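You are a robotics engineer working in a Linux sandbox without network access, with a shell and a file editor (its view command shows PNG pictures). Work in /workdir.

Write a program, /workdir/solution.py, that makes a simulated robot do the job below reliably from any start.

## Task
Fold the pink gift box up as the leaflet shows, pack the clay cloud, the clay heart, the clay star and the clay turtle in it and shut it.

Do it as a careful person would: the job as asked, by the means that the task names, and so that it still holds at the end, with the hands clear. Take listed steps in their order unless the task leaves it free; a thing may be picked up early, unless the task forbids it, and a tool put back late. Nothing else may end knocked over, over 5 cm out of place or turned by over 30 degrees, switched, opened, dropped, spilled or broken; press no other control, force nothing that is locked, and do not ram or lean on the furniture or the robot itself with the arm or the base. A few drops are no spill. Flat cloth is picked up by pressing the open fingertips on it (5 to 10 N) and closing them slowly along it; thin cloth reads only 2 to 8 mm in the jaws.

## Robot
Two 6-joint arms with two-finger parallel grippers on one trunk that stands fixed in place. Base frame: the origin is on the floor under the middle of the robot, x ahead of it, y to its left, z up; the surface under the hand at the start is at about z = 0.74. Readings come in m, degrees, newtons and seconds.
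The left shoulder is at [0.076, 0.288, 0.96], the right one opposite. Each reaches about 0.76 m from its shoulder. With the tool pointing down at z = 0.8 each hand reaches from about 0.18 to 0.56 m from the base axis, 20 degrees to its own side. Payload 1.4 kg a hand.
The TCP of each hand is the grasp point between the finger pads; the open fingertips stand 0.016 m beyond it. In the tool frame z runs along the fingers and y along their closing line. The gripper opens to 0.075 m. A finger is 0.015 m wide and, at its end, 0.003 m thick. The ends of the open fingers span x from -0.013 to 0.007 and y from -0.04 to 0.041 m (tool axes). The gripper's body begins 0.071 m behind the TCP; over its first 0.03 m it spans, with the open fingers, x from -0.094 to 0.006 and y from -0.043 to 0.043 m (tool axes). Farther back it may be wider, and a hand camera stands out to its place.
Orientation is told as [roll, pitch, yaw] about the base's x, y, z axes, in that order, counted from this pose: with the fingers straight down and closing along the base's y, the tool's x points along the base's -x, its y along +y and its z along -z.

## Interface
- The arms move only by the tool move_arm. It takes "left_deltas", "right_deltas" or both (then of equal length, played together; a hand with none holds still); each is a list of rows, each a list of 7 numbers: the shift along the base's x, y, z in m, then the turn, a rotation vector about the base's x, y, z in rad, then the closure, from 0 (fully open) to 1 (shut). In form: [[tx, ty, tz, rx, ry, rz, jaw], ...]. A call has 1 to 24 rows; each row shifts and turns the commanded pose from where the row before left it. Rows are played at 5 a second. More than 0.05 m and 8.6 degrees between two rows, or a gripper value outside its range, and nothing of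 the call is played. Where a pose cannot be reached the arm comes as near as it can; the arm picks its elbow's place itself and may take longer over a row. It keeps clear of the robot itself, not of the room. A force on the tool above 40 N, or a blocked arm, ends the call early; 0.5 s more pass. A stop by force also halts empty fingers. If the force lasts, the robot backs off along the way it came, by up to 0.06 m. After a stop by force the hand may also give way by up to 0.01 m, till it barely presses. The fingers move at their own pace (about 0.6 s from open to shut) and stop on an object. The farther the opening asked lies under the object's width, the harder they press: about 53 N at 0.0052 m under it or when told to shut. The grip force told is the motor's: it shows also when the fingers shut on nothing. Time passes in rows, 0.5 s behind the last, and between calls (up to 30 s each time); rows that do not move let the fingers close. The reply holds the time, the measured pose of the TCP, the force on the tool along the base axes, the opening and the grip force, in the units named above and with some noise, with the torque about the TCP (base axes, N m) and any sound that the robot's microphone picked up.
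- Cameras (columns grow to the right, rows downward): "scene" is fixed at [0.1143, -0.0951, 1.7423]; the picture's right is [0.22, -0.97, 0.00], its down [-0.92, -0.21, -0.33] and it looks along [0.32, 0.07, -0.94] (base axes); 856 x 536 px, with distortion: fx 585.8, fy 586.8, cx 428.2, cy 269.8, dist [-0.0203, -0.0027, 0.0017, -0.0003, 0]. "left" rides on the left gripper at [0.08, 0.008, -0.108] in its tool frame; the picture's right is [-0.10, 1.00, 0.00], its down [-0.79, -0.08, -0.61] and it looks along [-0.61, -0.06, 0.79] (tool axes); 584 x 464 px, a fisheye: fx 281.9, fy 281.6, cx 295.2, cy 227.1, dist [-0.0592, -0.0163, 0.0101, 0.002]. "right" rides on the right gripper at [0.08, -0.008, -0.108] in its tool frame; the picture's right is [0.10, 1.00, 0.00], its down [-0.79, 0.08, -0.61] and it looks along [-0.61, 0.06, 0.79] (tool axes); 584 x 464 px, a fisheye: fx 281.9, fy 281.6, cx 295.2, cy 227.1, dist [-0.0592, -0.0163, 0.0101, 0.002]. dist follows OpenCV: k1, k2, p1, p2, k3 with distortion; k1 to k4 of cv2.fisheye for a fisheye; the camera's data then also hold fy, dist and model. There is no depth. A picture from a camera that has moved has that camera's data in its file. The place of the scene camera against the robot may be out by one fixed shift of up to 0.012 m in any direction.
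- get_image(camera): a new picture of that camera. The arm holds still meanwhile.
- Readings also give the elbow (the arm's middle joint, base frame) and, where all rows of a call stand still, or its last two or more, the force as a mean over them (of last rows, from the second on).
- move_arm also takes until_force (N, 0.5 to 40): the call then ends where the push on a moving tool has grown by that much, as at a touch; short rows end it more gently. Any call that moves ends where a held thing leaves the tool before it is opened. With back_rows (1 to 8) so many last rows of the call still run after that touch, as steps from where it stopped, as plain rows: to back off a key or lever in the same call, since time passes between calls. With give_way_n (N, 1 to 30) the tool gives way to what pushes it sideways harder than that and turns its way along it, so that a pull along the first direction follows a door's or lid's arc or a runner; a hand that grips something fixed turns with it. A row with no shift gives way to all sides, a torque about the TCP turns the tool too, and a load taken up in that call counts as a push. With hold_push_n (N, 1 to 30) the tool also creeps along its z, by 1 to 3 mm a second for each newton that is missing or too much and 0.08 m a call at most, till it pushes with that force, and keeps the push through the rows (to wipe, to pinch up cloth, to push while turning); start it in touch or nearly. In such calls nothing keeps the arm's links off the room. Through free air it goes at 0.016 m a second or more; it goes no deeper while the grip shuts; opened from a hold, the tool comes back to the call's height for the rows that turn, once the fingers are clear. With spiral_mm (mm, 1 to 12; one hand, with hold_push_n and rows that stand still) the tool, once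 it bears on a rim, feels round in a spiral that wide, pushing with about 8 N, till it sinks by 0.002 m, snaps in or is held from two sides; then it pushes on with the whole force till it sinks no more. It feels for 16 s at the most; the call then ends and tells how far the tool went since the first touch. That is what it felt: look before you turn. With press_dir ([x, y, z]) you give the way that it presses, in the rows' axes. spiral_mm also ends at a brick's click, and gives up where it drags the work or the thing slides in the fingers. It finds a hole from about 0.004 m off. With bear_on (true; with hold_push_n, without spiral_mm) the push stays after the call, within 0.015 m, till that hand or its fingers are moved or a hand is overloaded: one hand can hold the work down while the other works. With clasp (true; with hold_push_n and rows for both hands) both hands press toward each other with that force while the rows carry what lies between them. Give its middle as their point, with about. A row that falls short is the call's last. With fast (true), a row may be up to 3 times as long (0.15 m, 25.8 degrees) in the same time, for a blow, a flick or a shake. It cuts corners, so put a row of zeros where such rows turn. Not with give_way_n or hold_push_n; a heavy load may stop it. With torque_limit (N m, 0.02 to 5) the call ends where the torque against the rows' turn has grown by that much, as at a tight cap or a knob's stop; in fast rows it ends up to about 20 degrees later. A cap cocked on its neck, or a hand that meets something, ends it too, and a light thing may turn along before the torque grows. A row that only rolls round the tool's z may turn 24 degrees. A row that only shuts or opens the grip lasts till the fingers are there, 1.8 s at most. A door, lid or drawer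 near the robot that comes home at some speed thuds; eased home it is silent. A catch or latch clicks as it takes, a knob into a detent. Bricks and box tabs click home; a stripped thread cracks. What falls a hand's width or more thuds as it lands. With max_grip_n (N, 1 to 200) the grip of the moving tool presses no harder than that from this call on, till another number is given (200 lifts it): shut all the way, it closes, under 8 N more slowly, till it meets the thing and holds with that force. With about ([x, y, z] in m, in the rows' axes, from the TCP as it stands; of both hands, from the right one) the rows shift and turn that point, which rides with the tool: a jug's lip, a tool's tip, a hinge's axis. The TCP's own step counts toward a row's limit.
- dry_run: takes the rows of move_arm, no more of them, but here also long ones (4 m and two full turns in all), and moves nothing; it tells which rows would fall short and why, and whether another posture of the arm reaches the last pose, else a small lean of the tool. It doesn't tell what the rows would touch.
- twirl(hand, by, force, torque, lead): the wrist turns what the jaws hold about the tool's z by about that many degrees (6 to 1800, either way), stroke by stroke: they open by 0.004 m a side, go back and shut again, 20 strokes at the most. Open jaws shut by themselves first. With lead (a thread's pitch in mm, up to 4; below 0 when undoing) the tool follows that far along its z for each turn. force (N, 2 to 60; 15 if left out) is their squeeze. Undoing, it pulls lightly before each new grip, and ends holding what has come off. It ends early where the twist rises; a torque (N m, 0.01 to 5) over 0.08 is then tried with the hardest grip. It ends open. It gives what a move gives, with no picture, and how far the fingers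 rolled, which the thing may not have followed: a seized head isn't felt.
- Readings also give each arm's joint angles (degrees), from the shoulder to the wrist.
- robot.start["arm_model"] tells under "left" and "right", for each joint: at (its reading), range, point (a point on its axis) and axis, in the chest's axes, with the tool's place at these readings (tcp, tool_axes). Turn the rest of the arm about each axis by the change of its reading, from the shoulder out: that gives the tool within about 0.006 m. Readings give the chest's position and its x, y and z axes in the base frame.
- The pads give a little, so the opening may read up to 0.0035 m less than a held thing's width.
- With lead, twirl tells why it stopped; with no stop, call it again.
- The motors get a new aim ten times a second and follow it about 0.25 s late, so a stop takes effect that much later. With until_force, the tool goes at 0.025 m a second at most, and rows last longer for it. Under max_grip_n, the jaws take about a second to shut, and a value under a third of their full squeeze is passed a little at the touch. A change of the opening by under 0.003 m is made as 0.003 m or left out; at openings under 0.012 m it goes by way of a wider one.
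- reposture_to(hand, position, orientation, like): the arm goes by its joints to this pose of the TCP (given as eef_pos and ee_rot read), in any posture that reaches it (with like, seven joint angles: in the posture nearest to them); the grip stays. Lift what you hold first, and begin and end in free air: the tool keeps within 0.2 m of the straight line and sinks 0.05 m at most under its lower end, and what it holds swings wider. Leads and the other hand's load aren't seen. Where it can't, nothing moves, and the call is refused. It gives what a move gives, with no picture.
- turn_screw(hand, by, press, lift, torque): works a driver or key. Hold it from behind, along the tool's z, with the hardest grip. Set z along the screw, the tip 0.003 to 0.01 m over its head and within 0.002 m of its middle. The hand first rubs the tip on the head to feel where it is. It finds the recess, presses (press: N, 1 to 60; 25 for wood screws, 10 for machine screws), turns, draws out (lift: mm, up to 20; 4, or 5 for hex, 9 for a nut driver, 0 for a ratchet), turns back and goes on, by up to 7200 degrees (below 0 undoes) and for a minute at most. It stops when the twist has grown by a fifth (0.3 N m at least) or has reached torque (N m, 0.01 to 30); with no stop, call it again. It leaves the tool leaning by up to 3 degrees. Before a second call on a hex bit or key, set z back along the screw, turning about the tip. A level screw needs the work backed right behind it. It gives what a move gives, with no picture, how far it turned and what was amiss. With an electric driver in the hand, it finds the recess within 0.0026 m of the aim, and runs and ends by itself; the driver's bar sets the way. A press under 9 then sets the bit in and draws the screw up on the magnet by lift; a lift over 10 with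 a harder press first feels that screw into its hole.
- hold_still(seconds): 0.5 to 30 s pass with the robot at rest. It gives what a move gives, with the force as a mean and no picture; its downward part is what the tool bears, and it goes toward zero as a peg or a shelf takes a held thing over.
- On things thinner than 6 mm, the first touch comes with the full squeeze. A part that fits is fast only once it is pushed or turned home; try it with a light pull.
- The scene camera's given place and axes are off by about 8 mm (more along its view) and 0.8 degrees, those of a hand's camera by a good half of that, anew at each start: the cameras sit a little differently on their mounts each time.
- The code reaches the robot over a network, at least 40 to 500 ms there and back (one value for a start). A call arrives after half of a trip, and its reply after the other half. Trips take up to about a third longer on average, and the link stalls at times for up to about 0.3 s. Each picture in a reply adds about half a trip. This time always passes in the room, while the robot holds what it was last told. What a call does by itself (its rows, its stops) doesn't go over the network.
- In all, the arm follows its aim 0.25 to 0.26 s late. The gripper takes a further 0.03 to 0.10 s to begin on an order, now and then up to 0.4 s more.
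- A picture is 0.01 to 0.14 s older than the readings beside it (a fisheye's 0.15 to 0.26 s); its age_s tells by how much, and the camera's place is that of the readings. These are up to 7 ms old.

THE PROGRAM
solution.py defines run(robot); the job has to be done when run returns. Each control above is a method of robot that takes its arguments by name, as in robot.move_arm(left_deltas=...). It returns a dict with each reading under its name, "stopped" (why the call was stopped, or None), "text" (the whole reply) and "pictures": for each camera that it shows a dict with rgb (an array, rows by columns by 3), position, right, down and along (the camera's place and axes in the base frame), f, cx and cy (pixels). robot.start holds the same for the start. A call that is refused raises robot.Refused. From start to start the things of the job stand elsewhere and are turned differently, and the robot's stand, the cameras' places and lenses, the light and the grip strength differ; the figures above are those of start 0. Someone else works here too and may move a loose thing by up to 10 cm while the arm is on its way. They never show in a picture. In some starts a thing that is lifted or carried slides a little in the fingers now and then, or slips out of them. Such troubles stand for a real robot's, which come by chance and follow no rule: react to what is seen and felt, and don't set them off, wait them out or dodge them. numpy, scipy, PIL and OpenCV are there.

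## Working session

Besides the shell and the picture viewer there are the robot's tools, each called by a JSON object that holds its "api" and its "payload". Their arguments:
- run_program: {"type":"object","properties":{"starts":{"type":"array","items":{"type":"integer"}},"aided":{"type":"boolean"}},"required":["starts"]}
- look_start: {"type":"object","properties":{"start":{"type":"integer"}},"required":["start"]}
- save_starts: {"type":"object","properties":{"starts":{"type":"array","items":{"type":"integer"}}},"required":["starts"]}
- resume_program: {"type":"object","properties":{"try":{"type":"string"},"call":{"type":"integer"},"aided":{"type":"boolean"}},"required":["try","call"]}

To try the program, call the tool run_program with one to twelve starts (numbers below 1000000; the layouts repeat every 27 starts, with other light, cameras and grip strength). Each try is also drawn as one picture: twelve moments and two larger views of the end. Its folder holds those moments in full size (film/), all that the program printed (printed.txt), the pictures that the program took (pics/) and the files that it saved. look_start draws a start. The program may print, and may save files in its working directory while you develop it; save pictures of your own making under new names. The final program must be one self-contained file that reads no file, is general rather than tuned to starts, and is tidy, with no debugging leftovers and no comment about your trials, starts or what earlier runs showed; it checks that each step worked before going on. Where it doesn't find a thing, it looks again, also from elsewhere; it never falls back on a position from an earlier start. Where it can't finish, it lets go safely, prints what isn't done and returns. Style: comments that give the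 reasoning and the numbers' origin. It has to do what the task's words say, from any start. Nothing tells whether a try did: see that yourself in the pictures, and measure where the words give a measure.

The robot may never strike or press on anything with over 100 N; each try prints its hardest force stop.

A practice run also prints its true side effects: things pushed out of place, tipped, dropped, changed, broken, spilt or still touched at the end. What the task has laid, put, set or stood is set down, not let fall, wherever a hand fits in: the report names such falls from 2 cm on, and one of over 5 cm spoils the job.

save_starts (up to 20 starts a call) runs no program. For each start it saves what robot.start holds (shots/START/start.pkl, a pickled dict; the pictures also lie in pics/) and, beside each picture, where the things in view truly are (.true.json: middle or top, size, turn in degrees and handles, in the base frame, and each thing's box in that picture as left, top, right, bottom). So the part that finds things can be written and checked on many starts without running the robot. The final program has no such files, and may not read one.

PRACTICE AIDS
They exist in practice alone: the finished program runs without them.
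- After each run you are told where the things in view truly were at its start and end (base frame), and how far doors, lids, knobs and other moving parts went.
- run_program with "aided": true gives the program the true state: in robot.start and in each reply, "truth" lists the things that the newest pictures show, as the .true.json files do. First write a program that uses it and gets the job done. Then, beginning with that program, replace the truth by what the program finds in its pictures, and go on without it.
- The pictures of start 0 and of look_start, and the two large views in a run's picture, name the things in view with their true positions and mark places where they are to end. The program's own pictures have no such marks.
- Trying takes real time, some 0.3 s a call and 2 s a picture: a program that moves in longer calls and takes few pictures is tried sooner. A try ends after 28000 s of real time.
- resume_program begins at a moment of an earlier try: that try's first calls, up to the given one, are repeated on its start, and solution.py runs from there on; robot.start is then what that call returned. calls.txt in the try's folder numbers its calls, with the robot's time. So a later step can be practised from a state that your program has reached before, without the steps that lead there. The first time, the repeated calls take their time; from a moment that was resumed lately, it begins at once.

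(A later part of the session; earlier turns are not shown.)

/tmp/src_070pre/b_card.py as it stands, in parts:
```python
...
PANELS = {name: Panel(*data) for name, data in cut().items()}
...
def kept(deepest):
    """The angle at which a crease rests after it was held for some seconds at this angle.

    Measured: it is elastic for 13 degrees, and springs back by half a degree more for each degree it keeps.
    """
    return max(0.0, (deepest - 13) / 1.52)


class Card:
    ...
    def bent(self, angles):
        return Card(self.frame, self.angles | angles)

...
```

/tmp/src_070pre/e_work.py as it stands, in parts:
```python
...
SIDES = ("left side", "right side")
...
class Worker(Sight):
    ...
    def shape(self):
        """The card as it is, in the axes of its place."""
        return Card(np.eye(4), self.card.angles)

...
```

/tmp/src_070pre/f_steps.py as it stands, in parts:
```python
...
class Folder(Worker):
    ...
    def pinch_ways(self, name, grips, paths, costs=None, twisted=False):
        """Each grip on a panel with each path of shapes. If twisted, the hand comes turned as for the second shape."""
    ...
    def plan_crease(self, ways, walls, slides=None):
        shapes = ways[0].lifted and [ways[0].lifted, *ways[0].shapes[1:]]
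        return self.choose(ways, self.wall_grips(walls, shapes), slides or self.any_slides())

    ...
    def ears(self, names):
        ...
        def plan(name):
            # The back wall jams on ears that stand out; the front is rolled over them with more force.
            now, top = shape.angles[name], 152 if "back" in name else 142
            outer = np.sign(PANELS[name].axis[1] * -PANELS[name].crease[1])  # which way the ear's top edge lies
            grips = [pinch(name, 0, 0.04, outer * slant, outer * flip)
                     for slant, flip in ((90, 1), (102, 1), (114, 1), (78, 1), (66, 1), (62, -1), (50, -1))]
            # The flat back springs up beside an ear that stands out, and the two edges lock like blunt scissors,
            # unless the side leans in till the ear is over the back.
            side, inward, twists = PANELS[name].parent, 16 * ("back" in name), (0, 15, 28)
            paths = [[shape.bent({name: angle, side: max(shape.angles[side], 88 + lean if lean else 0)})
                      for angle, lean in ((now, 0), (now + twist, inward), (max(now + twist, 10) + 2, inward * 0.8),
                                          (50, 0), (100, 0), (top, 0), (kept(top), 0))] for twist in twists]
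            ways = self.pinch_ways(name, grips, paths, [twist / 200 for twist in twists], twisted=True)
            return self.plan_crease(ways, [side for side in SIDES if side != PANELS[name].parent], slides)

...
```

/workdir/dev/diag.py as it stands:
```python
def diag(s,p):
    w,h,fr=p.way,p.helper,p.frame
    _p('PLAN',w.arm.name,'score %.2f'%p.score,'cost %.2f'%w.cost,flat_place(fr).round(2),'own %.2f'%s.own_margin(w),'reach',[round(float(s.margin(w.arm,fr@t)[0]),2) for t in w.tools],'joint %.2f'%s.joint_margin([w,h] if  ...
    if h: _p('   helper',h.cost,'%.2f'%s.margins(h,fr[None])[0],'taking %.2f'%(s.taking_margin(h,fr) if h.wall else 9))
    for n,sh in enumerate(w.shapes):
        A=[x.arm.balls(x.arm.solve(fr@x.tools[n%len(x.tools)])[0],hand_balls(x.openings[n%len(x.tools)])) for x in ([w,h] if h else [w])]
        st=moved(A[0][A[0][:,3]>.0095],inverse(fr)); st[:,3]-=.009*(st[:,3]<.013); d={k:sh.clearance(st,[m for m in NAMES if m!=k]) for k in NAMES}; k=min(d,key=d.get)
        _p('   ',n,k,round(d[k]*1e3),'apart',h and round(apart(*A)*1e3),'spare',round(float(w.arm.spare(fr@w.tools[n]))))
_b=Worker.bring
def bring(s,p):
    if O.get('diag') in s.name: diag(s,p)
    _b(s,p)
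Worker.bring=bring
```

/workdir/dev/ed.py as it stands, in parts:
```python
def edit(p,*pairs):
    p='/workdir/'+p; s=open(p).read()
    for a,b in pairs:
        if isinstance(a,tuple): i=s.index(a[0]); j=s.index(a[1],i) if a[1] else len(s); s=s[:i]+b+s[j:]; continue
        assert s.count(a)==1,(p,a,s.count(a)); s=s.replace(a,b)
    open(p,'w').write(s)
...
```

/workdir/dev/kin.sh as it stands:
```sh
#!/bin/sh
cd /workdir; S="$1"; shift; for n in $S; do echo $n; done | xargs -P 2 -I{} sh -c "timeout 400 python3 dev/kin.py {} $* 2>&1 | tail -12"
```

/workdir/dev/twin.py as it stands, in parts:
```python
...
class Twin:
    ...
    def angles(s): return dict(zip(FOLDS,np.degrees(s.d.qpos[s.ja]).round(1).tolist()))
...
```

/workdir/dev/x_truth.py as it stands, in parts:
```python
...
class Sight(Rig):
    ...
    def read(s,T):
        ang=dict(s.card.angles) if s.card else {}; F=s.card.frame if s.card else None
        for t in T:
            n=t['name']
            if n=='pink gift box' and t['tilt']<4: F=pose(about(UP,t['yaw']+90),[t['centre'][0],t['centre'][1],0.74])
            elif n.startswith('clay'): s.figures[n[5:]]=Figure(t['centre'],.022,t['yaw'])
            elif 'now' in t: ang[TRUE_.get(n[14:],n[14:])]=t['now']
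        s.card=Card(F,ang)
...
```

```bash
cd /workdir; cat src/e_work.py
```

```text
# ---------------------------------------------------------------------------
# Choosing how and where to do a piece of work, and bringing the card there
# ---------------------------------------------------------------------------
HOVER = 0.045  # a hand comes in from this far behind its grip
SIDES = ("left side", "right side")
WINGS = ("left wing", "right wing")
BACK_EARS = ("left back ear", "right back ear")
AROUND = 0.045  # opening of jaws that go round a panel
WALLS = np.array([0.07, 0.072])  # half the room inside the box
REGRIP = 100  # added to the steps of a slide that takes more than one grip


def places_around(frame):
    """A grid of places (x, y, heading) where both hands reach the box's floor, and the index of this frame in it."""
    axes = []
    for here, low, high in zip(frame[:2, 3], (0.29, -0.21), (0.55, 0.13)):
        axes.append(here + 0.02 * np.arange(min(0, np.ceil((low - here) / 0.02)), max(0, (high - here) // 0.02) + 1))
    axes.append(flat_place(frame)[2] + np.arange(-150, 151, 10))
    index = tuple(np.abs(axis - here).argmin() for axis, here in zip(axes, flat_place(frame)))
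    return np.stack(np.meshgrid(*axes, indexing="ij"), -1), index


def flood(free, start):
    """How many steps lead from the start to each free node of a grid."""
    steps = np.full(free.shape, np.inf)
    steps[start] = 0
    while True:
        farther = np.where(free, np.minimum(steps, ndimage.minimum_filter(steps, 3, mode="nearest") + 1), steps)
        if (farther == steps).all():
            return steps
        steps = farther


def flooded_path(steps, start, goal):
    """The nodes from start to goal: back through the flood, as near to the straight line as it allows."""
    path = [goal]
    while path[0] != start:
        count, node = steps[path[0]], np.array(path[0])
        line = start + (goal - np.array(start)) * (count - 1 - steps[start]) / (steps[goal] - steps[start])
        before = [other for other in np.argwhere(steps == count - 1) if np.abs(other - node).max() == 1]
        path.insert(0, tuple(min(before, key=lambda other: norm(other - line))))
    return path


def pinch(name, along, out, slant, flip):
    """A grip on a panel, in the axes of the flat blank, so far along its crease and out from it.

    The hand comes from the panel's free end, slanted toward the crease's y; flip tells on which side its camera is.
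    """
    sin, cos = sincos(slant)
    x, z = flip * np.array([-sin, cos, 0]), -np.array([cos, sin, 0])
    return PANELS[name].axes @ pose(np.column_stack([x, np.cross(z, x), z]), [out, along, 0]) @ shift(-TIP)


def upright(tip, yaw, lean=0.0, toward=None):
    """Fingers down at a point; they lean to the camera's side, or toward a given heading."""
    toward = yaw + 180 if toward is None else toward
    tilt = about(UP, toward) @ about(LEFT, lean) @ about(UP, yaw - toward)
    return pose(tilt @ TOOL_DOWN, tip) @ shift(-TIP)


def parking(arm):
    """Out of the card's and the other hand's way."""
    return upright([0.25, 0.32 * arm.side, 0.95], 10 * arm.side, 5)


class Way:
    """One way for one hand to take part in a piece of work: its poses, in the axes of the card's place."""

    def __init__(self, arm, tools, shapes, opening=0.003, touches=(), cost=0.0, **details):
        self.arm, self.shapes, self.touches, self.cost = arm, shapes, touches, cost
        self.tools = np.broadcast_to(tools, (len(shapes), 4, 4))
        self.openings = np.broadcast_to(opening, len(shapes))
        self.wall = self.grip = None
        self.loads = []  # aims with the forces that the hand will use, where these are large
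        self.give = 0.11  # an arm that yields much farther to a load counts as blocked
        self.__dict__.update(details)


Plan = collections.namedtuple("Plan", "score way helper frame node slides")


class Worker(Sight):
    """Margins are shares of what is ample: 1 is all that one could wish, 0 is touch or the end of reach."""

    def __init__(self, robot):
        super().__init__(robot)
        self.chance = np.random.default_rng(0)
        self.fickle = 0.0  # how much chance there is in a choice; more after a failure

    def in_box(self, place):
        return self.locked and (np.abs(apply(inverse(self.card.frame), place)[:2]) < WALLS).all()

    def packed(self):
        return [name for name, figure in self.figures.items() if self.in_box(figure.place)]

    def figure_balls(self, *but):
        return np.array([(*figure.place, figure.radius) for name, figure in self.figures.items()
                         if name not in but and name not in self.taken]).reshape(-1, 4)

    def margin(self, arm, tools):
        """Of reach, and of room toward stand, leaflet, wall and table."""
        margin = np.atleast_1d(arm.spare(tools) / 15)
        good = margin > 0
        places, radii = apply(np.reshape(tools, margin.shape + (4, 4))[good], BULK[:, :3]), BULK[:, 3]
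        margin[good] = np.min([margin[good], (from_stand(places) - radii).min(-1) / 0.025,
                               (self.from_room(places) - radii).min(-1) / 0.04,
                               (places[..., 2] - radii - TABLE)[:, :-1].min(-1) / 0.015], 0)
        return np.minimum(margin, 1)

    def card_margin(self, shapes, frames, berth=0.02):
        """How clear the card is, in these shapes and places, of leaflet, stand and figures (berth is ample there)."""
        rims = np.vstack([shape.rims() for shape in shapes])
        outline = rims[cv2.convexHull(rims[:, :2].astype("float32"), returnPoints=False)[:, 0]]
        outline = np.linspace(outline, np.roll(outline, 1, 0), 4, endpoint=False).reshape(-1, 3)
        points = apply(frames, outline)
        margin = np.minimum(self.from_room(points).min(-1), points[..., 0].min(-1) - 0.1) / 0.02
        if rims[:, 2].max() > 0.12:
            margin = np.minimum(margin, apply(frames, rims[rims[:, 2] > 0.12])[..., 0].min(-1) / 0.02 - STAND[0] / 0.02)
        for *place, radius in self.figure_balls(*self.packed()):
            local = apply(inverse(frames), np.array(place))
            margin = np.minimum(margin, (cdist(local[:, :2], rims[:, :2]).min(1) - radius) / berth)
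        return np.minimum(margin, 1)

    def own_margin(self, way):
        """Of the hand toward the card. Fingertips have to come near it, so they count as thinner."""
        margin = 1.0
        for tool, shape, opening in zip(way.tools, way.shapes, way.openings):
            hand = hand_balls(opening)
            hand[:, 3] -= np.interp(hand[:, 2], [-0.045, -0.015], [0, 0.009])
            margin = min(margin, shape.clearance(moved(hand, tool), way.touches) / 0.012)
        return margin

    def margins(self, way, frames):
        margin = np.full(len(frames), self.own_margin(way))
        for tool in np.unique(way.tools, axis=0):
            good = margin > 0
            if good.any():
                margin[good] = np.minimum(margin[good], self.margin(way.arm, frames[good] @ tool))
        for load in way.loads:
            good = margin > 0
            if good.any() and load.force.any():
                # Under a load the pose asked for lies beyond the true one, and the robot keeps that one off its stand.
                aim = load.within(frames[good])
                asked = way.arm.chain.forward(way.arm.bearing(aim) + way.arm.offsets)[0]
                margin[good] = np.min([margin[good], (way.give - norm((asked - aim.tool)[:, :3, 3])) / 0.03,
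                                       (from_stand(apply(asked, BULK[:, :3])) - BULK[:, 3]).min(-1) / 0.025], 0)
        return margin

    def joint_margin(self, ways, shapes, frame):
        """Of whole arms toward each other, the card and the figures."""
        margin, figures = 1, self.figure_balls(*self.packed())
        for way in ways:
            # In a wide turn the wrist may pass through poses that it cannot take.
            halves = [between(a, b, share) for a, b in zip(way.tools, way.tools[1:]) for share in (0.25, 0.5, 0.75)]
            margin = min(margin, (way.arm.spare(frame @ np.array(halves or way.tools)).min() + 1) / 8)
        for number, shape in enumerate(shapes):
            # A way with one pose keeps it; one with fewer poses than there are shapes has left by then.
            arms = [way.arm.balls(way.arm.solve(frame @ way.tools[number % len(way.tools)])[0],
                                  hand_balls(way.openings[number % len(way.tools)]))
                    for way in ways if not 1 < len(way.tools) <= number]
            for balls in arms:
                # Fingers are meant to come near the card; their roots may lie against it.
                stout = moved(balls[balls[:, 3] > 0.0095], inverse(frame))
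                stout[:, 3] -= 0.009 * (stout[:, 3] < 0.013)
                margin = min(margin, shape.clearance(stout) / 0.012, apart(balls, figures) / 0.01,
                             (self.from_room(balls[:, :3]) - balls[:, 3]).min() / 0.02)
            if len(arms) == 2:
                margin = min(margin, (apart(*arms) - 0.01) / 0.04)
        if len(ways) == 2 and margin > 0:
            # In a wide turn a hand may sweep through the other one, unless that has let go of its wall and is parked.
            for number in range(1, len(ways[1].tools if ways[1].wall and len(ways[1].tools) > 1 else shapes)):
                pairs = [way.tools[[min(n, len(way.tools) - 1) for n in (number - 1, number)]] for way in ways]
                count = 1 + int(np.degrees(norm(gap(*pairs[0])[3:])) / 22)
                for share in np.arange(1, count) / count:
                    arms = [way.arm.balls(way.arm.solve(frame @ between(*pair, share))[0], hand_balls(way.openings[-1]))
                            for way, pair in zip(ways, pairs)]
                    margin = min(margin, (apart(*arms) - 0.01) / 0.04)
        if len(ways) == 2 and all(way.loads for way in ways) and margin > 0:
            # The robot keeps the poses that are asked for apart, and under a load these lie far beyond the true ones.
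            for aims in itertools.product(ways[0].loads, ways[1].loads[:1]):
                arms = [way.arm.balls(way.arm.bearing(aim.within(frame)) + way.arm.offsets, hand_balls(way.openings[0]))
                        for way, aim in zip(ways, aims)]
                margin = min(margin, apart(*arms) / 0.08)
        return margin

    def robot_allows(self, ways, frame):
        """The robot keeps its arms farther apart than their shapes need, and goes by the poses asked for; ask it."""
        aims = [way.loads or [Aim(tool) for tool in way.tools] for way in ways]
        count = len(aims[0]) if ways[1].loads or len(aims[1]) == 1 else min(map(len, aims))
        rows = {}
        for way, some in zip(ways, aims):
            arm = way.arm
            path = [Aim(way.tools[0])] + (some[:count] if len(some) >= count else some[:1] * count)
            tools = [arm.command] + [arm.chain.forward(arm.bearing(aim.within(frame)))[0] for aim in path]
            rows[arm.name + "_deltas"] = [[*map(float, gap(a, b)), 0.5] for a, b in zip(tools, tools[1:])]
        try:
            text = self.robot.dry_run(**rows)["text"]
        except self.robot.Refused:
            return True
        return "other arm" not in text or "(row 1:" in text

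    def taking_margin(self, way, frame):
        """Of a hand that comes to a new grip on a wall, while the other is parked."""
        if way.cost == 0:
            return 1
        other, shapes = self.other(way.arm), way.shapes[:1] * 2
        taking = Way(way.arm, [way.tools[0], backed(way.tools[0], HOVER)], shapes, 0.036, way.touches)
        parked = Way(other, inverse(frame) @ parking(other), shapes, OPEN)
        return min(self.margins(taking, frame[None])[0], self.joint_margin([taking, parked], shapes, frame))

    def roomy_places(self):
        """The grid of places as frames, the card's node in it, and where the card has room."""
        places, here = places_around(self.card.frame)
        frames = place_at(*np.moveaxis(places, -1, 0))
        room = self.card_margin([self.shape()], frames.reshape(-1, 4, 4)).reshape(places.shape[:3])
        return frames, here, room >= min(0.3, room[here] - 0.1)

    def slides(self, grips):
        """For each of these grips that can be had now: in how many steps it slides the card to each place."""
        frames, here, roomy = self.roomy_places()
        found = []
        for way in grips:
            if self.taking_margin(way, frames[here]) > 0.2:
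                reach = np.full(roomy.shape, -np.inf)
                reach[roomy] = self.margin(way.arm, frames[roomy] @ way.tools[0])
                found.append((way, flood(reach >= min(0.3, reach[here] - 0.1), here), reach))
        return found

    def choose(self, ways, helps=(), slides=(), heading=np.inf, berth=0.02):
        """The best of these ways, the best help by the other hand, and the best place that the card can be slid to."""
        places, here = places_around(self.card.frame)
        steps = np.min([flood(np.zeros(places.shape[:3], bool), here)] + [slide[1] for slide in slides], 0)
        nodes = np.argwhere((steps < np.inf) & (np.abs(places[..., 2]) <= heading))
        if not len(nodes):
            raise Trouble("no room to turn the card")
        frames = place_at(*places[tuple(nodes.T)].T)
        room = self.card_margin(ways[0].shapes + ways[-1].shapes, frames, berth) if slides else np.ones(1)
        nodes, frames, room = nodes[room > 0], frames[room > 0], room[room > 0]
        # Sliding the card far costs time and is a risk; so is a new grip.
        away = norm(nodes - here)
        toll = (0.018 * away + 0.04 * (away > 0) + 0.15 * (steps[tuple(nodes.T)] >= REGRIP)
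                + self.fickle * self.chance.random(len(nodes)))

        def rated(candidates):
            found = [(way, np.minimum(room, self.margins(way, frames))) for way in candidates]
            return [(way, margin, way.cost + self.fickle * self.chance.random())
                    for way, margin in found if margin.max(initial=0) > 0]

        options = []
        helpers = rated(helps) if helps else [(None, room, 0)]
        for (way, first, cost), (helper, second, more) in itertools.product(rated(ways), helpers):
            if helper is None or helper.arm is not way.arm:
                margin = np.minimum(first, second)
                best = np.argmax(np.where(margin > 0, margin - toll, -9))
                if margin[best] > 0:
                    options.append((margin[best], toll[best] + cost + more, way, helper, best))
        checked = []
        for margin, cost, way, helper, best in sorted(options, key=lambda option: option[1] - option[0])[:1200]:
            if sum(plan.score >= margin - cost for plan in checked) >= 12:
                break
            margin = min(margin, self.joint_margin([way, helper] if helper else [way], way.shapes, frames[best]))
            if margin > 0 and helper and helper.wall:
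                margin = min(margin, 3 * self.taking_margin(helper, frames[best]))
            if margin > 0:
                checked.append(Plan(margin - cost, way, helper, frames[best], tuple(nodes[best]), slides))
        for plan in sorted(checked, key=lambda plan: -plan.score)[:40]:
            if plan.helper is None or self.robot_allows([plan.way, plan.helper], plan.frame):
                return plan
        raise Trouble("no way to reach it")

    @staticmethod
    def best_of(planner, choices):
        plans = []
        for choice in choices:
            with contextlib.suppress(Trouble):
                plans.append(planner(choice))
        if not plans:
            raise Trouble("no way to reach it")
        return max(plans, key=lambda plan: plan.score)

    def shape(self):
        """The card as it is, in the axes of its place."""
        return Card(np.eye(4), self.card.angles)

    def wall_grips(self, walls, shapes=None):
        """Ways to hold the card by a standing wall; the present one is the cheapest."""
        shapes = shapes or [self.shape()]
        grips = []
        for arm, wall, along, slant, flip in itertools.product(
                self.arms, walls, (-0.025, 0.025), (-42, -28, -12, 12, 28, 42), (1, -1)):
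            if flip * slant > -20:
                grips.append((arm, wall, pinch(wall, along, 0.026, slant, flip), 0.15))
        if self.holder and self.holder.wall in walls:
            grips.append((self.holder.arm, self.holder.wall, self.holder.grip, 0))
        return [Way(arm, [shape.frames[wall] @ grip for shape in shapes], shapes, 0.009 if wall == "front" else 0.003,
                    [wall] + ["rim", "inner", "left front ear", "right front ear"] * (wall == "front"),
                    cost, wall=wall, grip=grip) for arm, wall, grip, cost in grips]

    def any_slides(self):
        """For the flat blank and after a failure, a last entry without a grip adds places that take several slides."""
        grips = self.wall_grips(["front"] * self.locked + [name for name in SIDES if self.card.angles[name] > 45])
        slides = self.slides(grips)
        if not grips or slides and self.fickle:
            _, here, roomy = self.roomy_places()
            slides.append((None, REGRIP + flood(roomy, here), roomy))
        return slides

    def travel(self, arm, tool, opening=None, load=(), card=None):
        """Through free air, by the joints, to a pose in the base frame; load is what the hand holds, as balls."""
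        end, spare = arm.solve(tool)
        if spare < 0:
            raise Trouble(f"the {arm.name} hand cannot reach that far")
        opening = arm.wanted_opening if opening is None else opening
        hand = np.vstack([hand_balls(opening), *load])
        other, figures, card = self.other(arm).balls(), self.figure_balls(), card or self.card

        def clearance(joints):
            balls = arm.balls(joints, hand)
            places, radii = balls[:, :3], balls[:, 3]
            stand = np.where(places[:, 2] - radii < 1.0, from_stand(places), 1)  # the upper arm rises from it
            fixed = np.min([places[:, 2] - TABLE, stand, self.from_room(places) - 0.005], 0) - radii
            return min(fixed.min(), apart(balls, figures),
                       apart(balls, other) - 0.03, card.clearance(balls) if card else 1)

        if clearance(end) < -0.025:
            raise Trouble(f"there is no room for the {arm.name} hand")
        path, arm.trim = [arm.goal + arm.offsets], np.zeros(6)
        for joints in route(arm, end, clearance)[1:]:
            count = 1 + int(np.abs((joints - path[-1]) / [0.08, 0.08, 0.09, 0.11, 0.11, 0.13]).max())
            path += list(np.linspace(path[-1], joints, count + 1)[1:])
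        # Jaws that opened within the box would bend its ears out.
        free = next((n for n, joints in enumerate(path) if opening <= arm.wanted_opening or clearance(joints) > 0.012),
                    len(path) - 1)
        self.move({arm: [Aim(tool, opening=opening if n >= free else None)
                         for n, tool in enumerate(arm.chain.forward(np.array(path[1:] + path[-1:]))[0])]}, step=0.045)
        arm.rebase()

    def park(self, *arms):
        for arm in arms:
            if norm(gap(arm.aim.tool, parking(arm))[:3]) > 0.03:
                self.travel(arm, parking(arm))

    def look_round(self):
        """The card from the scene's camera and from both hands, and the figures anew."""
        self.park(*self.arms)
        for figure in self.figures.values():
            figure.spread = 0.05
        # The scene's camera is too far off to tell creases, but it shows where the hands are to look.
        pictures, before = [self.picture(None)], (self.state.copy(), self.covariance.copy())
        self.study(pictures, 0.24, 177)
        for arm in self.arms:
            for lean, yaw in ((25, -45), (10, -20), (20, 0)):
                place = np.clip(self.card.frame[:3, 3] + [-0.03, 0.09 * arm.side, 0.2], [0.3, -0.25, 0], [0.46, 0.2, 1])
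                with contextlib.suppress(Trouble):
                    self.travel(arm, upright(place, yaw * arm.side, lean), OPEN)
                    pictures.insert(0, self.picture(arm))
                    break
            self.park(arm)
        self.state, self.covariance = self.reset(PLACE, self.state[PLACE], [0.015, 0.015, 0.07], *before)
        found = self.study(pictures, 0.24, 177)
        for picture in pictures:
            self.spot_figures(picture)
        if not found:
            raise Trouble("the card is not to be made out")

    def on_card(self, aim):
        return (aim if isinstance(aim, Aim) else Aim(aim)).within(self.card.frame)

    def hover(self, arm, tool, opening):
        """Goes to a pose in the card's axes and looks; follows the card if it proves to be elsewhere."""
        for _ in range(3):
            self.travel(arm, self.card.frame @ tool, opening)
            self.look(arm)
            if norm(gap(arm.tool, self.card.frame @ tool)[:3]) < 0.02:
                return
        raise Trouble("the card is not where it was seen")

    def clamp(self, arm, aim=None):
        """Shuts the jaws on card. Empty they read 0, on one ply 2.3 mm."""
        arm.wanted_opening = 0
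        self.move({arm: aim or arm.aim}, step=0.004, rest=4, max_grip_n=50)
        self.check_grip(arm)

    @staticmethod
    def check_grip(arm):
        if not 0.001 < arm.opening < 0.013:
            raise Trouble(f"the {arm.name} hand has no hold of the card")

    def open_and_leave(self, arm):
        self.move({arm: Aim(arm.aim.tool, opening=arm.wanted_opening)})
        self.jaws(arm, np.clip(arm.opening + 0.014, 0.03, OPEN))
        tools = [backed(arm.aim.tool, distance) for distance in (0.015, 0.03, HOVER)]
        self.move({arm: [Aim(tool) for tool in tools if arm.spare(tool) > 0] or arm.aim}, step=0.015)

    def let_go(self):
        if self.holder:
            arm, self.holder = self.holder.arm, None
            self.open_and_leave(arm)
            self.believe(self.card)

    def take(self, way):
        if not (self.holder and self.holder.arm is way.arm and np.array_equal(self.holder.grip, way.grip)):
            self.let_go()
            self.park(self.other(way.arm))
            self.hover(way.arm, backed(self.shape().frames[way.wall] @ way.grip, HOVER), 0.036)
            self.move({way.arm: Aim(self.card.frames[way.wall] @ way.grip)})
            self.settle(way.arm, 0.003)
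            self.clamp(way.arm)
            self.holder = way

    def bring(self, plan):
        """Slides the card to the plan's place, if it is not there; then the helper takes its wall."""
        places, here = places_around(self.card.frame)
        if plan.node != here:
            goal, slides = plan.node, [slide for slide in plan.slides if slide[0]]
            if not slides:
                self.shove([place_at(*places[node]) for node in flooded_path(plan.slides[0][1], here, goal)])
                raise Again
            if all(steps[goal] == np.inf for _, steps, _ in slides):
                # No one grip takes the card all the way, so it goes as far as one does.
                onward = flood(plan.slides[-1][2], goal)
                left = np.min([np.where(steps < np.inf, onward - 3 * reach, np.inf) for _, steps, reach in slides], 0)
                goal = np.unravel_index(left.argmin(), left.shape)

            def toll(slide):
                way, steps, reach = slide
                keeps = plan.helper and plan.helper.wall == way.wall and plan.helper.arm is way.arm \
                    and np.array_equal(plan.helper.grip, way.grip)
                return 0.02 * steps[goal] + way.cost - 0.15 * bool(keeps) - 0.5 * min(reach[here], reach[goal])

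            way, steps, _ = min((slide for slide in slides if slide[1][goal] < np.inf), key=toll)
            self.slide(way, [place_at(*places[node]) for node in flooded_path(steps, here, goal)])
            if goal != plan.node:
                raise Again
        if plan.helper and plan.helper.wall:
            self.take(plan.helper)

    def slide(self, way, frames):
        arm = way.arm
        self.take(way)
        self.park(self.other(arm))
        held = inverse(self.card.frame) @ arm.aim.tool
        self.move({arm: [Aim(frame @ held) for frame in frames]}, step=0.02, rest=1)
        for name in self.packed():
            self.figures[name].place = apply(frames[-1] @ inverse(self.card.frame), self.figures[name].place)
        self.believe(self.card.at(frames[-1]), 0.008)
        self.check_grip(arm)

    def plan_shove(self, frames):
        """A spot of the flat blank for each hand; small panels turn most easily under a finger."""
        shapes = [self.shape().at(inverse(self.card.frame) @ frame) for frame in frames]
        spots = [(-0.165, 0.045), (0, 0.05), (0.18, 0.04), (0.21, 0.092)]
        if max(self.card.angles[name] for name in SIDES) < 8:
            spots += [(-0.108, 0.1), (0, 0.105), (0.108, 0.1)]
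        ways = {arm: [] for arm in self.arms}
        for arm, (x, y), s, yaw, lean in itertools.product(self.arms, spots, (1, -1), range(0, 360, 60), (0, 15, 30)):
            tips = apply(np.array(frames), np.array([x, s * y, 0.004]))
            toward = np.degrees(np.arctan2(*(arm.chain.foot - tips).T[1::-1]))
            tools = inverse(self.card.frame) @ upright(tips, toward + yaw, lean, toward)
            cost = lean / 200 + 0.3 * (y < 0.06) - 3 * arm.side * tips[:, 1].mean()
            ways[arm].append(Way(arm, tools, shapes, 0, NAMES, cost))
        return self.choose(ways[self.left], ways[self.right])

    def shove(self, frames):
        """Card clings to fingertips more than to the table. Both hands press on the blank, as one could not turn it."""
        for count in sorted({len(frames), *np.linspace(2, len(frames), 4).astype(int)}, reverse=True):
            with contextlib.suppress(Trouble):
                frames = frames[:count]
                _, *ways, _, _, _ = self.plan_shove(frames)
                break
        else:
            raise Trouble("no way to slide the blank")
        self.park(*self.arms)
        for way in ways:
            self.hover(way.arm, backed(way.tools[0], 0.025), 0)
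        paths = {}
        for way in ways:
            # The table's friction is half of what presses the card on it.
            pulls = 0.5 * unit(np.diff(way.tools[:, :3, 3], axis=0) + 1e-9)
            paths[way.arm] = [self.on_card(Aim(tool, 8 * (pull - UP))) for tool, pull in zip(way.tools, [0, *pulls])]
        self.move({way.arm: [self.on_card(way.tools[0]), paths[way.arm][0]] for way in ways}, step=0.007)
        self.move(paths, step=0.008, rest=1)
        self.lift_off(*self.arms)
        self.believe(self.card.at(frames[-1]), 0.02)
        self.look_round()

    def presses(self, spots, shapes, newtons, height=0.005):
        """Ways to hold the card down with shut fingertips."""
        flat = [name for name in NAMES if all(abs(shape.frames[name][2, 2]) > 0.99 for shape in shapes)]
        leans = [(0, 0)] + list(itertools.product((12, 24), range(0, 360, 45)))
        tools = [(upright([*spot, height], yaw, lean, toward), lean)
                 for spot, yaw, (lean, toward) in itertools.product(spots, range(0, 360, 45), leans)]
        return [Way(arm, tool, shapes, 0, flat, lean / 300, loads=[Aim(tool, -newtons * UP)])
                for arm in self.arms for tool, lean in tools]

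    def press(self, way):
        self.hover(way.arm, backed(way.tools[0], 0.025), way.openings[0])
        self.move({way.arm: [self.on_card(way.tools[0]), self.on_card(way.loads[-1])]}, step=0.007)

    def lift_off(self, *arms):
        self.move({arm: [Aim(arm.aim.tool), Aim(backed(arm.aim.tool, 0.025))] for arm in arms})
```

```bash
cd /workdir; cat dev/kin.py; dev/kin.sh "17" v=1 2>&1 | cut -c1-1200
```

```text
"""planner-only run: every move succeeds. kin.py LAYOUT... [stop=word] [v=1]"""
import os; os.environ['OMP_NUM_THREADS']='1'
exec(open('/workdir/dev/rl.py').read()); import json,traceback
exec(open('/workdir/dev/x_truth.py').read().split('\n')[5])
O=dict(a.split('=') for a in sys.argv[1:] if '=' in a); NS=[int(a) for a in sys.argv[1:] if '=' not in a]
def play(s,rows,options):
    s.rows+=len(next(iter(rows.values())))+4
    for a in rows:
        a.joints=a.goal.copy(); a.reading=a.chain.forward(a.joints)[0]
        a.opening=.041 if a.wanted_opening==.034 else a.wanted_opening or (.035 if 0<len(s.taken)<4 else .0087 if 'front' in [f.name for f in traceback.extract_stack()] else .0023)
    if 'lock' in [f.name for f in traceback.extract_stack()]: s.heard+='click'
Rig.play=play
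def wait(s,t): s.rows+=t*5
Rig.wait=wait
def look(s,arm,strict=True,**k): s.rows+=8; return list(s.figures)
Sight.look=look; Worker.robot_allows=lambda *a: True
def survey(s):
    T={t['name']:t for f in glob.glob(f'/workdir/shots/{N%27}/pics/*.true.json') for t in json.load(open(f))['things']}; b=T['pink gift box']
    rng=np.random.default_rng(N); j=(N>=27)*1.
    s.state[PLACE]=np.array([*b['centre'][:2],np.radians((b['yaw']+270)%360-180)])+j*rng.normal(size=3)*[.01,.01,.03]; s.card=s.card_of(s.state)
    for a in s.arms: a.offsets=j*rng.normal(size=6)*np.radians([1.5,.8,.8,3,2,3])
    for k in FIGURES:
        t=T['clay '+k]; g=np.stack(np.meshgrid(np.linspace(-1,1,21),np.linspace(-1,1,21),0),-1).reshape(-1,3); g=g[norm(g)<=1]*[.026 if k=='cloud' else .019,.017,0]
        s.figures[k]=Figure(np.array([*t['centre'][:2],.75]),g@about(UP,t['yaw']).T,.002)
    a,b=np.array(LEAF[N%27]).reshape(2,2); d=unit(b-a); A=np.array([[d[1],-d[0]],d]); s.leaflet=A,np.array([A@a-.025,A@b+[.15,.015]])
    s.missing=set(); s.bounds(np.array([[*a,0],[*b,0]]))
    if 'left' in O: s.left_end=float(O['left']); s.aside=min(.38,s.left_end+.09)
    if 'figs' in O:
        for k,p in zip(FIGURES,np.array(O['figs'].split(','),float).reshape(-1,2)): s.figures[k].place[:2]=p
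        s.left_lying=set(FIGURES)
Job.survey=survey
_choose=Worker.choose
def choose(s,*a,**k):
    p=_choose(s,*a,**k); s.last=p; return p
Worker.choose=choose
_drag=Packer.drag
def drag(s,n):
    a,t,p=s.plan_drag(n); pl=s.figures[n].place; OUT.append('<%s r%.2f l%.0f ro%.0f b%.0f>'%(n[0],norm((pl-a.chain.foot)[:2]),np.degrees(np.arccos(-t[2,2])),np.degrees(np.arcsin(t[2,1])),-1e3*(apply(t,TIP+[.006,0,0])-pl)@unit(p))); _drag(s,n)
Packer.drag=drag
_next=Job.next_step
def next_step(s):
    st=_next(s)
    if st and 'first' in st[0] and O.get('shove') and not hasattr(s,'shoved'):
        s.shoved=1; rng=np.random.default_rng(N+5)
        for _ in range(200):
            a=rng.uniform(0,6.3); d=[*rng.uniform(.05,.1)*np.array([np.cos(a),np.sin(a)]),rng.uniform(-.35,.35)]; x=s.state.copy(); x[PLACE]+=d
            if s.card_margin([s.shape()],s.card_of(x).frame[None])[0]>-.5: s.state=x; s.card=s.card_of(x); OUT.append('shove%s'%np.round(d,2)); break
    if O.get('f') and st and 'first' in st[0]: OUT.append(str([(k[0],*f.place[:2].round(2).tolist()) for k,f in s.figures.items()]))
    if s.name: OUT.append(s.name+(':%.2f'%s.last.score if s.last else '')+('@%.2f,%.2f,%.0f'%tuple(flat_place(s.card.frame)) if O.get('v') and s.last else ''))
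    s.last=None; s.name=st and ''.join(w[:2] for w in st[0].split() if w not in('the',))
    return None if st and O.get('stop','#') in st[0] else st
Job.next_step=next_step
def print_(*a): OUT.append('[%s]'%' '.join(map(str,a)).split(': ')[-1])
_wd=Job.withdraw
def withdraw(s):
    if O.get('why'):
        tb=sys.exc_info()[2]; fr=[f for f,_ in traceback.walk_tb(tb)]; _p(sys.exc_info()[1],[(f.f_code.co_name,f.f_lineno) for f in fr[1:]]); globals()['FR']={f.f_code.co_name:f.f_locals for f in fr}; exec(open(O['why']).read(),globals()); sys.exit()
    _wd(s)
Job.withdraw=withdraw
Job.look_round=lambda s: s.park(*s.arms)
_p=print
if 'diag' in O: exec(open('/workdir/dev/diag.py').read())
for N in NS:
    OUT=[]; t=time.time(); print=print_
    S=Job(types.SimpleNamespace(start=start('x_start%d'%N),Refused=KeyError)); S.rows=0; S.name=None
    if 'job' in O: r,n=O['job'].split(':'); R=S.robot; S=job(r,int(n)); S.robot=R; S.rows=0; S.name=None; S.fickle=0; OUT.append(''); exec(O.get('do','pass'))
    try: left=S.work()
    except Exception: left=traceback.format_exc()[-600:]
    print=_p; print(N,'LEFT '+left if left else 'ok','%.0fs robot %.0fs'%(time.time()-t,S.rows/5),' '.join(OUT[1:]),flush=True)
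17 LEFT folding 1 ears 63s robot 542s puclas puheas pustas pustas putuas putuas rafisi:1.59@0.39,-0.17,-6 rafisi:1.00@0.39,-0.17,-6 ralesi:0.13@0.35,-0.11,-46 fo4ea:0.62@0.37,-0.01,-126 fo3ea:0.47@0.45,-0.05,154 fo2ea:0.34@0.45,-0.11,-76 [no way to reach it] fo1ea [no way to reach it] fo1ea [no way to reach it] fo1ea [no way to reach it] fo1ea [no way to reach it] fo1ea [no way to reach it] fo1ea [no way to reach it] fo1ea
```

```bash
cd /workdir; diff /tmp/src_069/f_steps.py src/f_steps.py; cat dev/diag.py; cat src/b_card.py
```

```text
110c110
<     def plan_first_side(self, name, held, slides=()):
---
>     def plan_first_side(self, name, held, slides):
138,142c138,141
<         try:
<             _, way, helper, *_ = self.best_of(lambda pair: self.plan_first_side(*pair), pairs)
<         except Trouble:
<             slides = self.any_slides()
<             return self.bring(self.best_of(lambda pair: self.plan_first_side(*pair, slides), pairs))
---
>         slides = self.any_slides()
>         plan = self.best_of(lambda pair: self.plan_first_side(*pair, slides), pairs)
>         self.bring(plan)
>         way, helper = plan.way, plan.helper
208c207,211
<         self.loosely(arm, self.on_card(pressing), step=0.003, rest=2)
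---
>         # An arm that yields too far to the push is stopped as blocked; then it pushes less.
>         for share in (1, 0.6, 0.3):
>             with contextlib.suppress(Trouble):
>                 self.loosely(arm, self.on_card(pressing.pushing(share * push)), step=0.003, rest=2)
>                 break
326,328c329,334
<             twists = (0, 15, 28)
<             paths = [[shape.bent({name: angle}) for angle in (now, now + twist, 90, top, kept(top))]
<                      for twist in twists]
---
>             # The flat back springs up beside an ear that stands out, and the two edges lock like blunt scissors,
>             # unless the side leans in till the ear is over the back.
>             side, inward, twists = PANELS[name].parent, 16 * ("back" in name), (0, 15, 28)
>             paths = [[shape.bent({name: angle, side: max(shape.angles[side], 88 + lean if lean else 0)})
>                       for angle, lean in ((now, 0), (now + twist, inward), (max(now + twist, 10) + 2, inward * 0.8),
>                                           (50, 0), (100, 0), (top, 0), (kept(top), 0))] for twist in twists]
def diag(s,p):
    w,h,fr=p.way,p.helper,p.frame
    _p('PLAN',w.arm.name,'score %.2f'%p.score,'cost %.2f'%w.cost,flat_place(fr).round(2),'own %.2f'%s.own_margin(w),'reach',[round(float(s.margin(w.arm,fr@t)[0]),2) for t in w.tools],'joint %.2f'%s.joint_margin([w,h] if h else [w],w.shapes,fr), 'grip',hasattr(w,'name') and (inverse(PANELS[w.name].axes)@w.grip@shift(TIP))[:3,[0,2,3]].T.round(3).tolist(),'back',[round(x.angles['back']) for x in w.shapes])
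    if h: _p('   helper',h.cost,'%.2f'%s.margins(h,fr[None])[0],'taking %.2f'%(s.taking_margin(h,fr) if h.wall else 9))
    for n,sh in enumerate(w.shapes):
        A=[x.arm.balls(x.arm.solve(fr@x.tools[n%len(x.tools)])[0],hand_balls(x.openings[n%len(x.tools)])) for x in ([w,h] if h else [w])]
        st=moved(A[0][A[0][:,3]>.0095],inverse(fr)); st[:,3]-=.009*(st[:,3]<.013); d={k:sh.clearance(st,[m for m in NAMES if m!=k]) for k in NAMES}; k=min(d,key=d.get)
        _p('   ',n,k,round(d[k]*1e3),'apart',h and round(apart(*A)*1e3),'spare',round(float(w.arm.spare(fr@w.tools[n]))))
_b=Worker.bring
def bring(s,p):
    if O.get('diag') in s.name: diag(s,p)
    _b(s,p)
Worker.bring=bring


# ---------------------------------------------------------------------------
# The card. Its own axes: origin on the table under the middle of the box's
# floor, x toward the lid, y to the left, z up. The cut is given in mm, as
# measured on rectified pictures of the flat blank.
# ---------------------------------------------------------------------------
TABLE = 0.74
CARD = 0.0028  # thickness


def mirrored(half):
    return half + [(x, -y) for x, y in half[::-1]]


def cut():
    """Each panel: parent, the middle of its crease, the way it lies from there, outline."""
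    panels = {
        "floor": (None, (0, 0), (1, 0), mirrored([(81.5, 76.5), (-81.5, 76.5)])),
        "front": ("floor", (-81.5, 0), (-1, 0), mirrored([(-81.5, 77.7), (-132.5, 77.7)])),
        "rim": ("front", (-132.5, 0), (-1, 0), mirrored([(-132.5, 73.5), (-139.5, 73.5)])),
        "inner": ("rim", (-139.5, 0), (-1, 0), mirrored(
            [(-139.5, 73.5), (-187.8, 70.5), (-187.8, 59), (-190.6, 57.5), (-190.6, 25.5), (-187.8, 24)])),
        "back": ("floor", (81.5, 0), (1, 0), mirrored([(132.5, 77.7), (81.5, 77.7)])),
        "lid": ("back", (132.5, 0), (1, 0), mirrored([(286, 73), (132.5, 73)])),
        "flap": ("lid", (286, 0), (1, 0), mirrored([(329.5, 56), (286, 67)])),
    }
    for name, s in (("left", 1), ("right", -1)):
        def side(outline):
            return [(x, s * y) for x, y in outline][::s]
        panels[name + " side"] = ("floor", (0, s * 76.5), (0, s), side(
            [(79, 76.5), (79, 127.8), (-79, 127.8), (-79, 76.5)]))
        panels[name + " front ear"] = (name + " side", (-78, s * 102.5), (-1, 0), side(
            [(-79, 79), (-79, 126), (-118, 126), (-137.5, 116), (-137.5, 79)]))
        panels[name + " back ear"] = (name + " side", (78, s * 102.5), (1, 0), side(
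            [(136.5, 80), (136.5, 116), (117, 126), (79, 126), (79, 80)]))
        panels[name + " wing"] = ("lid", (209, s * 71.8), (0, s), side(
            [(278.8, 73), (263.7, 115.2), (187, 115), (172, 109), (158, 100), (145, 88), (139, 73)]))
    return panels


class Panel:
    def __init__(self, parent, crease, outward, outline):
        self.parent = parent
        self.crease = np.array([crease[0] / 1000, crease[1] / 1000, CARD / 2])
        self.outward = np.array([*outward, 0.0])
        self.axis = np.cross(self.outward, UP)  # a positive angle folds the panel up
        # Crease axes: x outward, y along the crease, z to the box's inside.
        self.axes = pose(np.column_stack([self.outward, -self.axis, UP]), self.crease)
        self.outline = np.array(outline) / 1000  # anticlockwise
        # The convex hull as eight half planes (normal, offset); some come twice.
        hull = cv2.convexHull(self.outline.astype("float32"))[:, 0].astype(float)
        normals = unit((np.roll(hull, -1, 0) - hull)[:, ::-1] * [1, -1])
        self.bounds = np.resize(np.column_stack([normals, dot(normals, hull)]), (8, 3))
        rim = np.vstack([np.linspace(a, b, 1 + int(norm(b - a) / 0.03), endpoint=False)
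                         for a, b in zip(hull, np.roll(hull, -1, 0))])
        self.rim = np.column_stack([rim, np.zeros(len(rim))])

    def holds(self, points):
        """Which of these points of the flat blank lie on this panel."""
        x, y = points[..., 0, None], points[..., 1, None]
        (ax, ay), (bx, by) = self.outline.T, np.roll(self.outline, -1, 0).T
        crossed = ((ay > y) != (by > y)) & (x < ax + (y - ay) * (bx - ax) / (by - ay + 1e-12))
        return crossed.sum(-1) % 2 == 1


PANELS = {name: Panel(*data) for name, data in cut().items()}
NAMES = list(PANELS)
FOLDS = NAMES[1:]
BOUNDS = np.array([panel.bounds.T for panel in PANELS.values()])


def outlines():
    """Points along the cut edges and creases: panel number, place, outward normal, and whether it is a cut edge."""
    found = []
    for number, panel in enumerate(PANELS.values()):
        for a, b in zip(panel.outline, np.roll(panel.outline, -1, 0)):
            count, normal = round(norm(b - a) / 0.007), unit([b[1] - a[1], a[0] - b[0]])
            for point in np.linspace(a, b, 2 * count + 1)[1::2]:
                is_cut = not any(other.holds(point + 0.0008 * normal) for other in PANELS.values())
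                if is_cut or panel.parent and PANELS[panel.parent].holds(point + 0.0008 * normal):
                    found.append((number, [*point, 0], [*normal, 0], is_cut))
    return map(np.array, zip(*found))


EDGE_PANEL, EDGE_POINT, EDGE_NORMAL, EDGE_CUT = outlines()


def place_at(x, y, heading):
    return pose(about(UP, heading), np.stack(np.broadcast_arrays(x, y, TABLE), -1))


def flat_place(frame):
    return np.array([*frame[:2, 3], np.degrees(np.arctan2(frame[1, 0], frame[0, 0]))])


def kept(deepest):
    """The angle at which a crease rests after it was held for some seconds at this angle.

    Measured: it is elastic for 13 degrees, and springs back by half a degree more for each degree it keeps.
    """
    return max(0.0, (deepest - 13) / 1.52)


class Card:
    """The floor's pose and every crease's angle in degrees."""

    def __init__(self, frame, angles=None):
        self.frame = frame
        self.angles = dict.fromkeys(FOLDS, 0.0) | (angles or {})
        self.frames = {"floor": frame}  # for each panel, from the flat blank to where it now is
        for name in FOLDS:
            panel = PANELS[name]
            self.frames[name] = self.frames[panel.parent] @ hinge(panel.crease, panel.axis, self.angles[name])
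        self.onto = np.array(list(self.frames.values()))
        self.into = inverse(self.onto)

    def bent(self, angles):
        return Card(self.frame, self.angles | angles)

    def at(self, frame):
        return Card(frame, self.angles)

    def toward(self, other, share):
        return Card(between(self.frame, other.frame, share),
                    {name: angle + share * (other.angles[name] - angle) for name, angle in self.angles.items()})

    def axes(self, name):
        """The crease axes of a panel as they have turned with it."""
        return self.frames[name] @ PANELS[name].axes

    def rims(self):
        return np.vstack([apply(self.frames[name], panel.rim) for name, panel in PANELS.items()])

    def clearance(self, balls, ignore=()):
        """How far these balls (x, y, z, radius) are from the card."""
        heeded = [name not in ignore for name in NAMES]
        local = apply(self.into[heeded], balls[:, :3])
        beside = (local[..., :2] @ BOUNDS[heeded, :2] - BOUNDS[heeded, 2:]).max(-1, initial=0)
        over = np.maximum(np.abs(local[..., 2] - CARD / 2) - CARD / 2, 0)
        return (np.hypot(beside, over) - balls[:, 3]).min(initial=1)

    def ranges(self, eye, points, names=NAMES):
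        """For the rays from the eye to these points: at what share of the way they first meet the card."""
        start, ends = apply(self.into, eye)[:, None], apply(self.into, points)
        shares = (CARD / 2 - start[..., 2]) / (ends[..., 2] - start[..., 2] + 1e-12)
        met = start[..., :2] + shares[..., None] * (ends - start)[..., :2]
        inside = (met @ BOUNDS[:, :2] - BOUNDS[:, 2:]).max(-1) < 0.001
        return np.where(inside & (shares > 0), shares, np.inf)[[name in names for name in NAMES]].min(0)
```

```bash
cd /workdir; cat > /tmp/e.py <<'EOF'
exec(open('/workdir/dev/ed.py').read())
edit(F,(("            side, inward, twists = PANELS[name].parent","            return self.plan_crease(ways, [side for side in SIDES if side != PANELS"),
'''            side, paths, costs = PANELS[name].parent, [], []
            for twist, inward in itertools.product((0, 15, 28), (16, 0) if "back" in name else (0,)):
                steps = [(now, 0), (now + twist, inward), (max(now + twist, 10) + 2, 0.8 * inward), (50, 0), (100, 0),
                         (top, 0), (kept(top), 0)]
                paths.append([shape.bent({name: angle, side: max(shape.angles[side], 88 + lean if lean else 0)})
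                              for angle, lean in steps])
                costs.append(twist / 200 + 0.4 * ("back" in name and not inward))
            ways = self.pinch_ways(name, grips, paths, costs, twisted=True)
'''),
("return self.plan_crease(ways, [side for side in SIDES if side != PANELS[name].parent], slides)","return self.plan_crease(ways, [wall for wall in SIDES if wall != side], slides)"))
EOF
python3 /tmp/e.py; sed -n 317,345p src/f_steps.py; dev/kin.sh "17 21" v=1 diag=ea stop=front 2>&1 | cut -c1-600 | grep -v '^    [0-9]'
```

```text
            self.scoop(name)

    def ears(self, names):
        """Step 3: folds whichever of these ears is the easiest to get at."""
        shape, slides = self.shape(), self.any_slides()

        def plan(name):
            # The back wall jams on ears that stand out; the front is rolled over them with more force.
            now, top = shape.angles[name], 152 if "back" in name else 142
            outer = np.sign(PANELS[name].axis[1] * -PANELS[name].crease[1])  # which way the ear's top edge lies
            grips = [pinch(name, 0, 0.04, outer * slant, outer * flip)
                     for slant, flip in ((90, 1), (102, 1), (114, 1), (78, 1), (66, 1), (62, -1), (50, -1))]
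            # The flat back springs up beside an ear that stands out, and the two edges lock like blunt scissors,
            # unless the side leans in till the ear is over the back.
            side, paths, costs = PANELS[name].parent, [], []
            for twist, inward in itertools.product((0, 15, 28), (16, 0) if "back" in name else (0,)):
                steps = [(now, 0), (now + twist, inward), (max(now + twist, 10) + 2, 0.8 * inward), (50, 0), (100, 0),
                         (top, 0), (kept(top), 0)]
                paths.append([shape.bent({name: angle, side: max(shape.angles[side], 88 + lean if lean else 0)})
                              for angle, lean in steps])
                costs.append(twist / 200 + 0.4 * ("back" in name and not inward))
            ways = self.pinch_ways(name, grips, paths, costs, twisted=True)
            return self.plan_crease(ways, [wall for wall in SIDES if wall != side], slides)

        self.crease(self.best_of(plan, names))

    def raise_front(self):
        """Step 4. The hand on a side lifts the blank's front end, so that the other can pinch the front by a corner."""
        shape = self.shape()
PLAN left score 0.08 cost 0.14 [ 0.39 -0.08 88.  ] own 1.00 reach [0.54, 0.56, 0.7, 0.74, 1.0, 1.0, 1.0, 1.0, 1.0] joint 0.66 grip [[-0.978, -0.208, 0.0], [0.208, -0.978, 0.0], [0.04, 0.0, 0.0]] back [0, 0, 0, 0, 0, 0, 0, 0, 0]
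   helper 0.15 1.00 taking 1.00
21 ok 55s robot 567s puheas puclas pustas pustas putuas putuas rafisi:1.55@0.41,-0.16,-2 rafisi:1.00@0.41,-0.16,-2 ralesi:0.39@0.37,-0.02,-22 fo4ea:0.53@0.37,-0.04,-22 fo3ea:0.52@0.43,-0.16,-122 fo2ea:-0.20@0.45,-0.14,148 fo1ea:0.08@0.39,-0.08,88
PLAN left score -0.45 cost 0.40 [ 0.31 -0.21 24.  ] own 0.82 reach [1.0, 1.0, 1.0, 1.0, 1.0, 1.0, 1.0, 1.0, 1.0] joint 0.38 grip [[-0.914, -0.407, 0.0], [0.407, -0.914, 0.0], [0.04, 0.0, 0.0]] back [0, 0, 0, 0, 0, 0, 0, 0, 0]
   helper 0.15 0.76 taking 0.42
17 ok 65s robot 581s puclas puheas pustas pustas putuas putuas rafisi:1.59@0.39,-0.17,-6 rafisi:1.00@0.39,-0.17,-6 ralesi:0.13@0.35,-0.11,-46 fo4ea:0.62@0.37,-0.01,-126 fo3ea:0.47@0.45,-0.05,154 fo2ea:0.34@0.45,-0.11,-76 fo1ea:-0.45@0.31,-0.21,24
```

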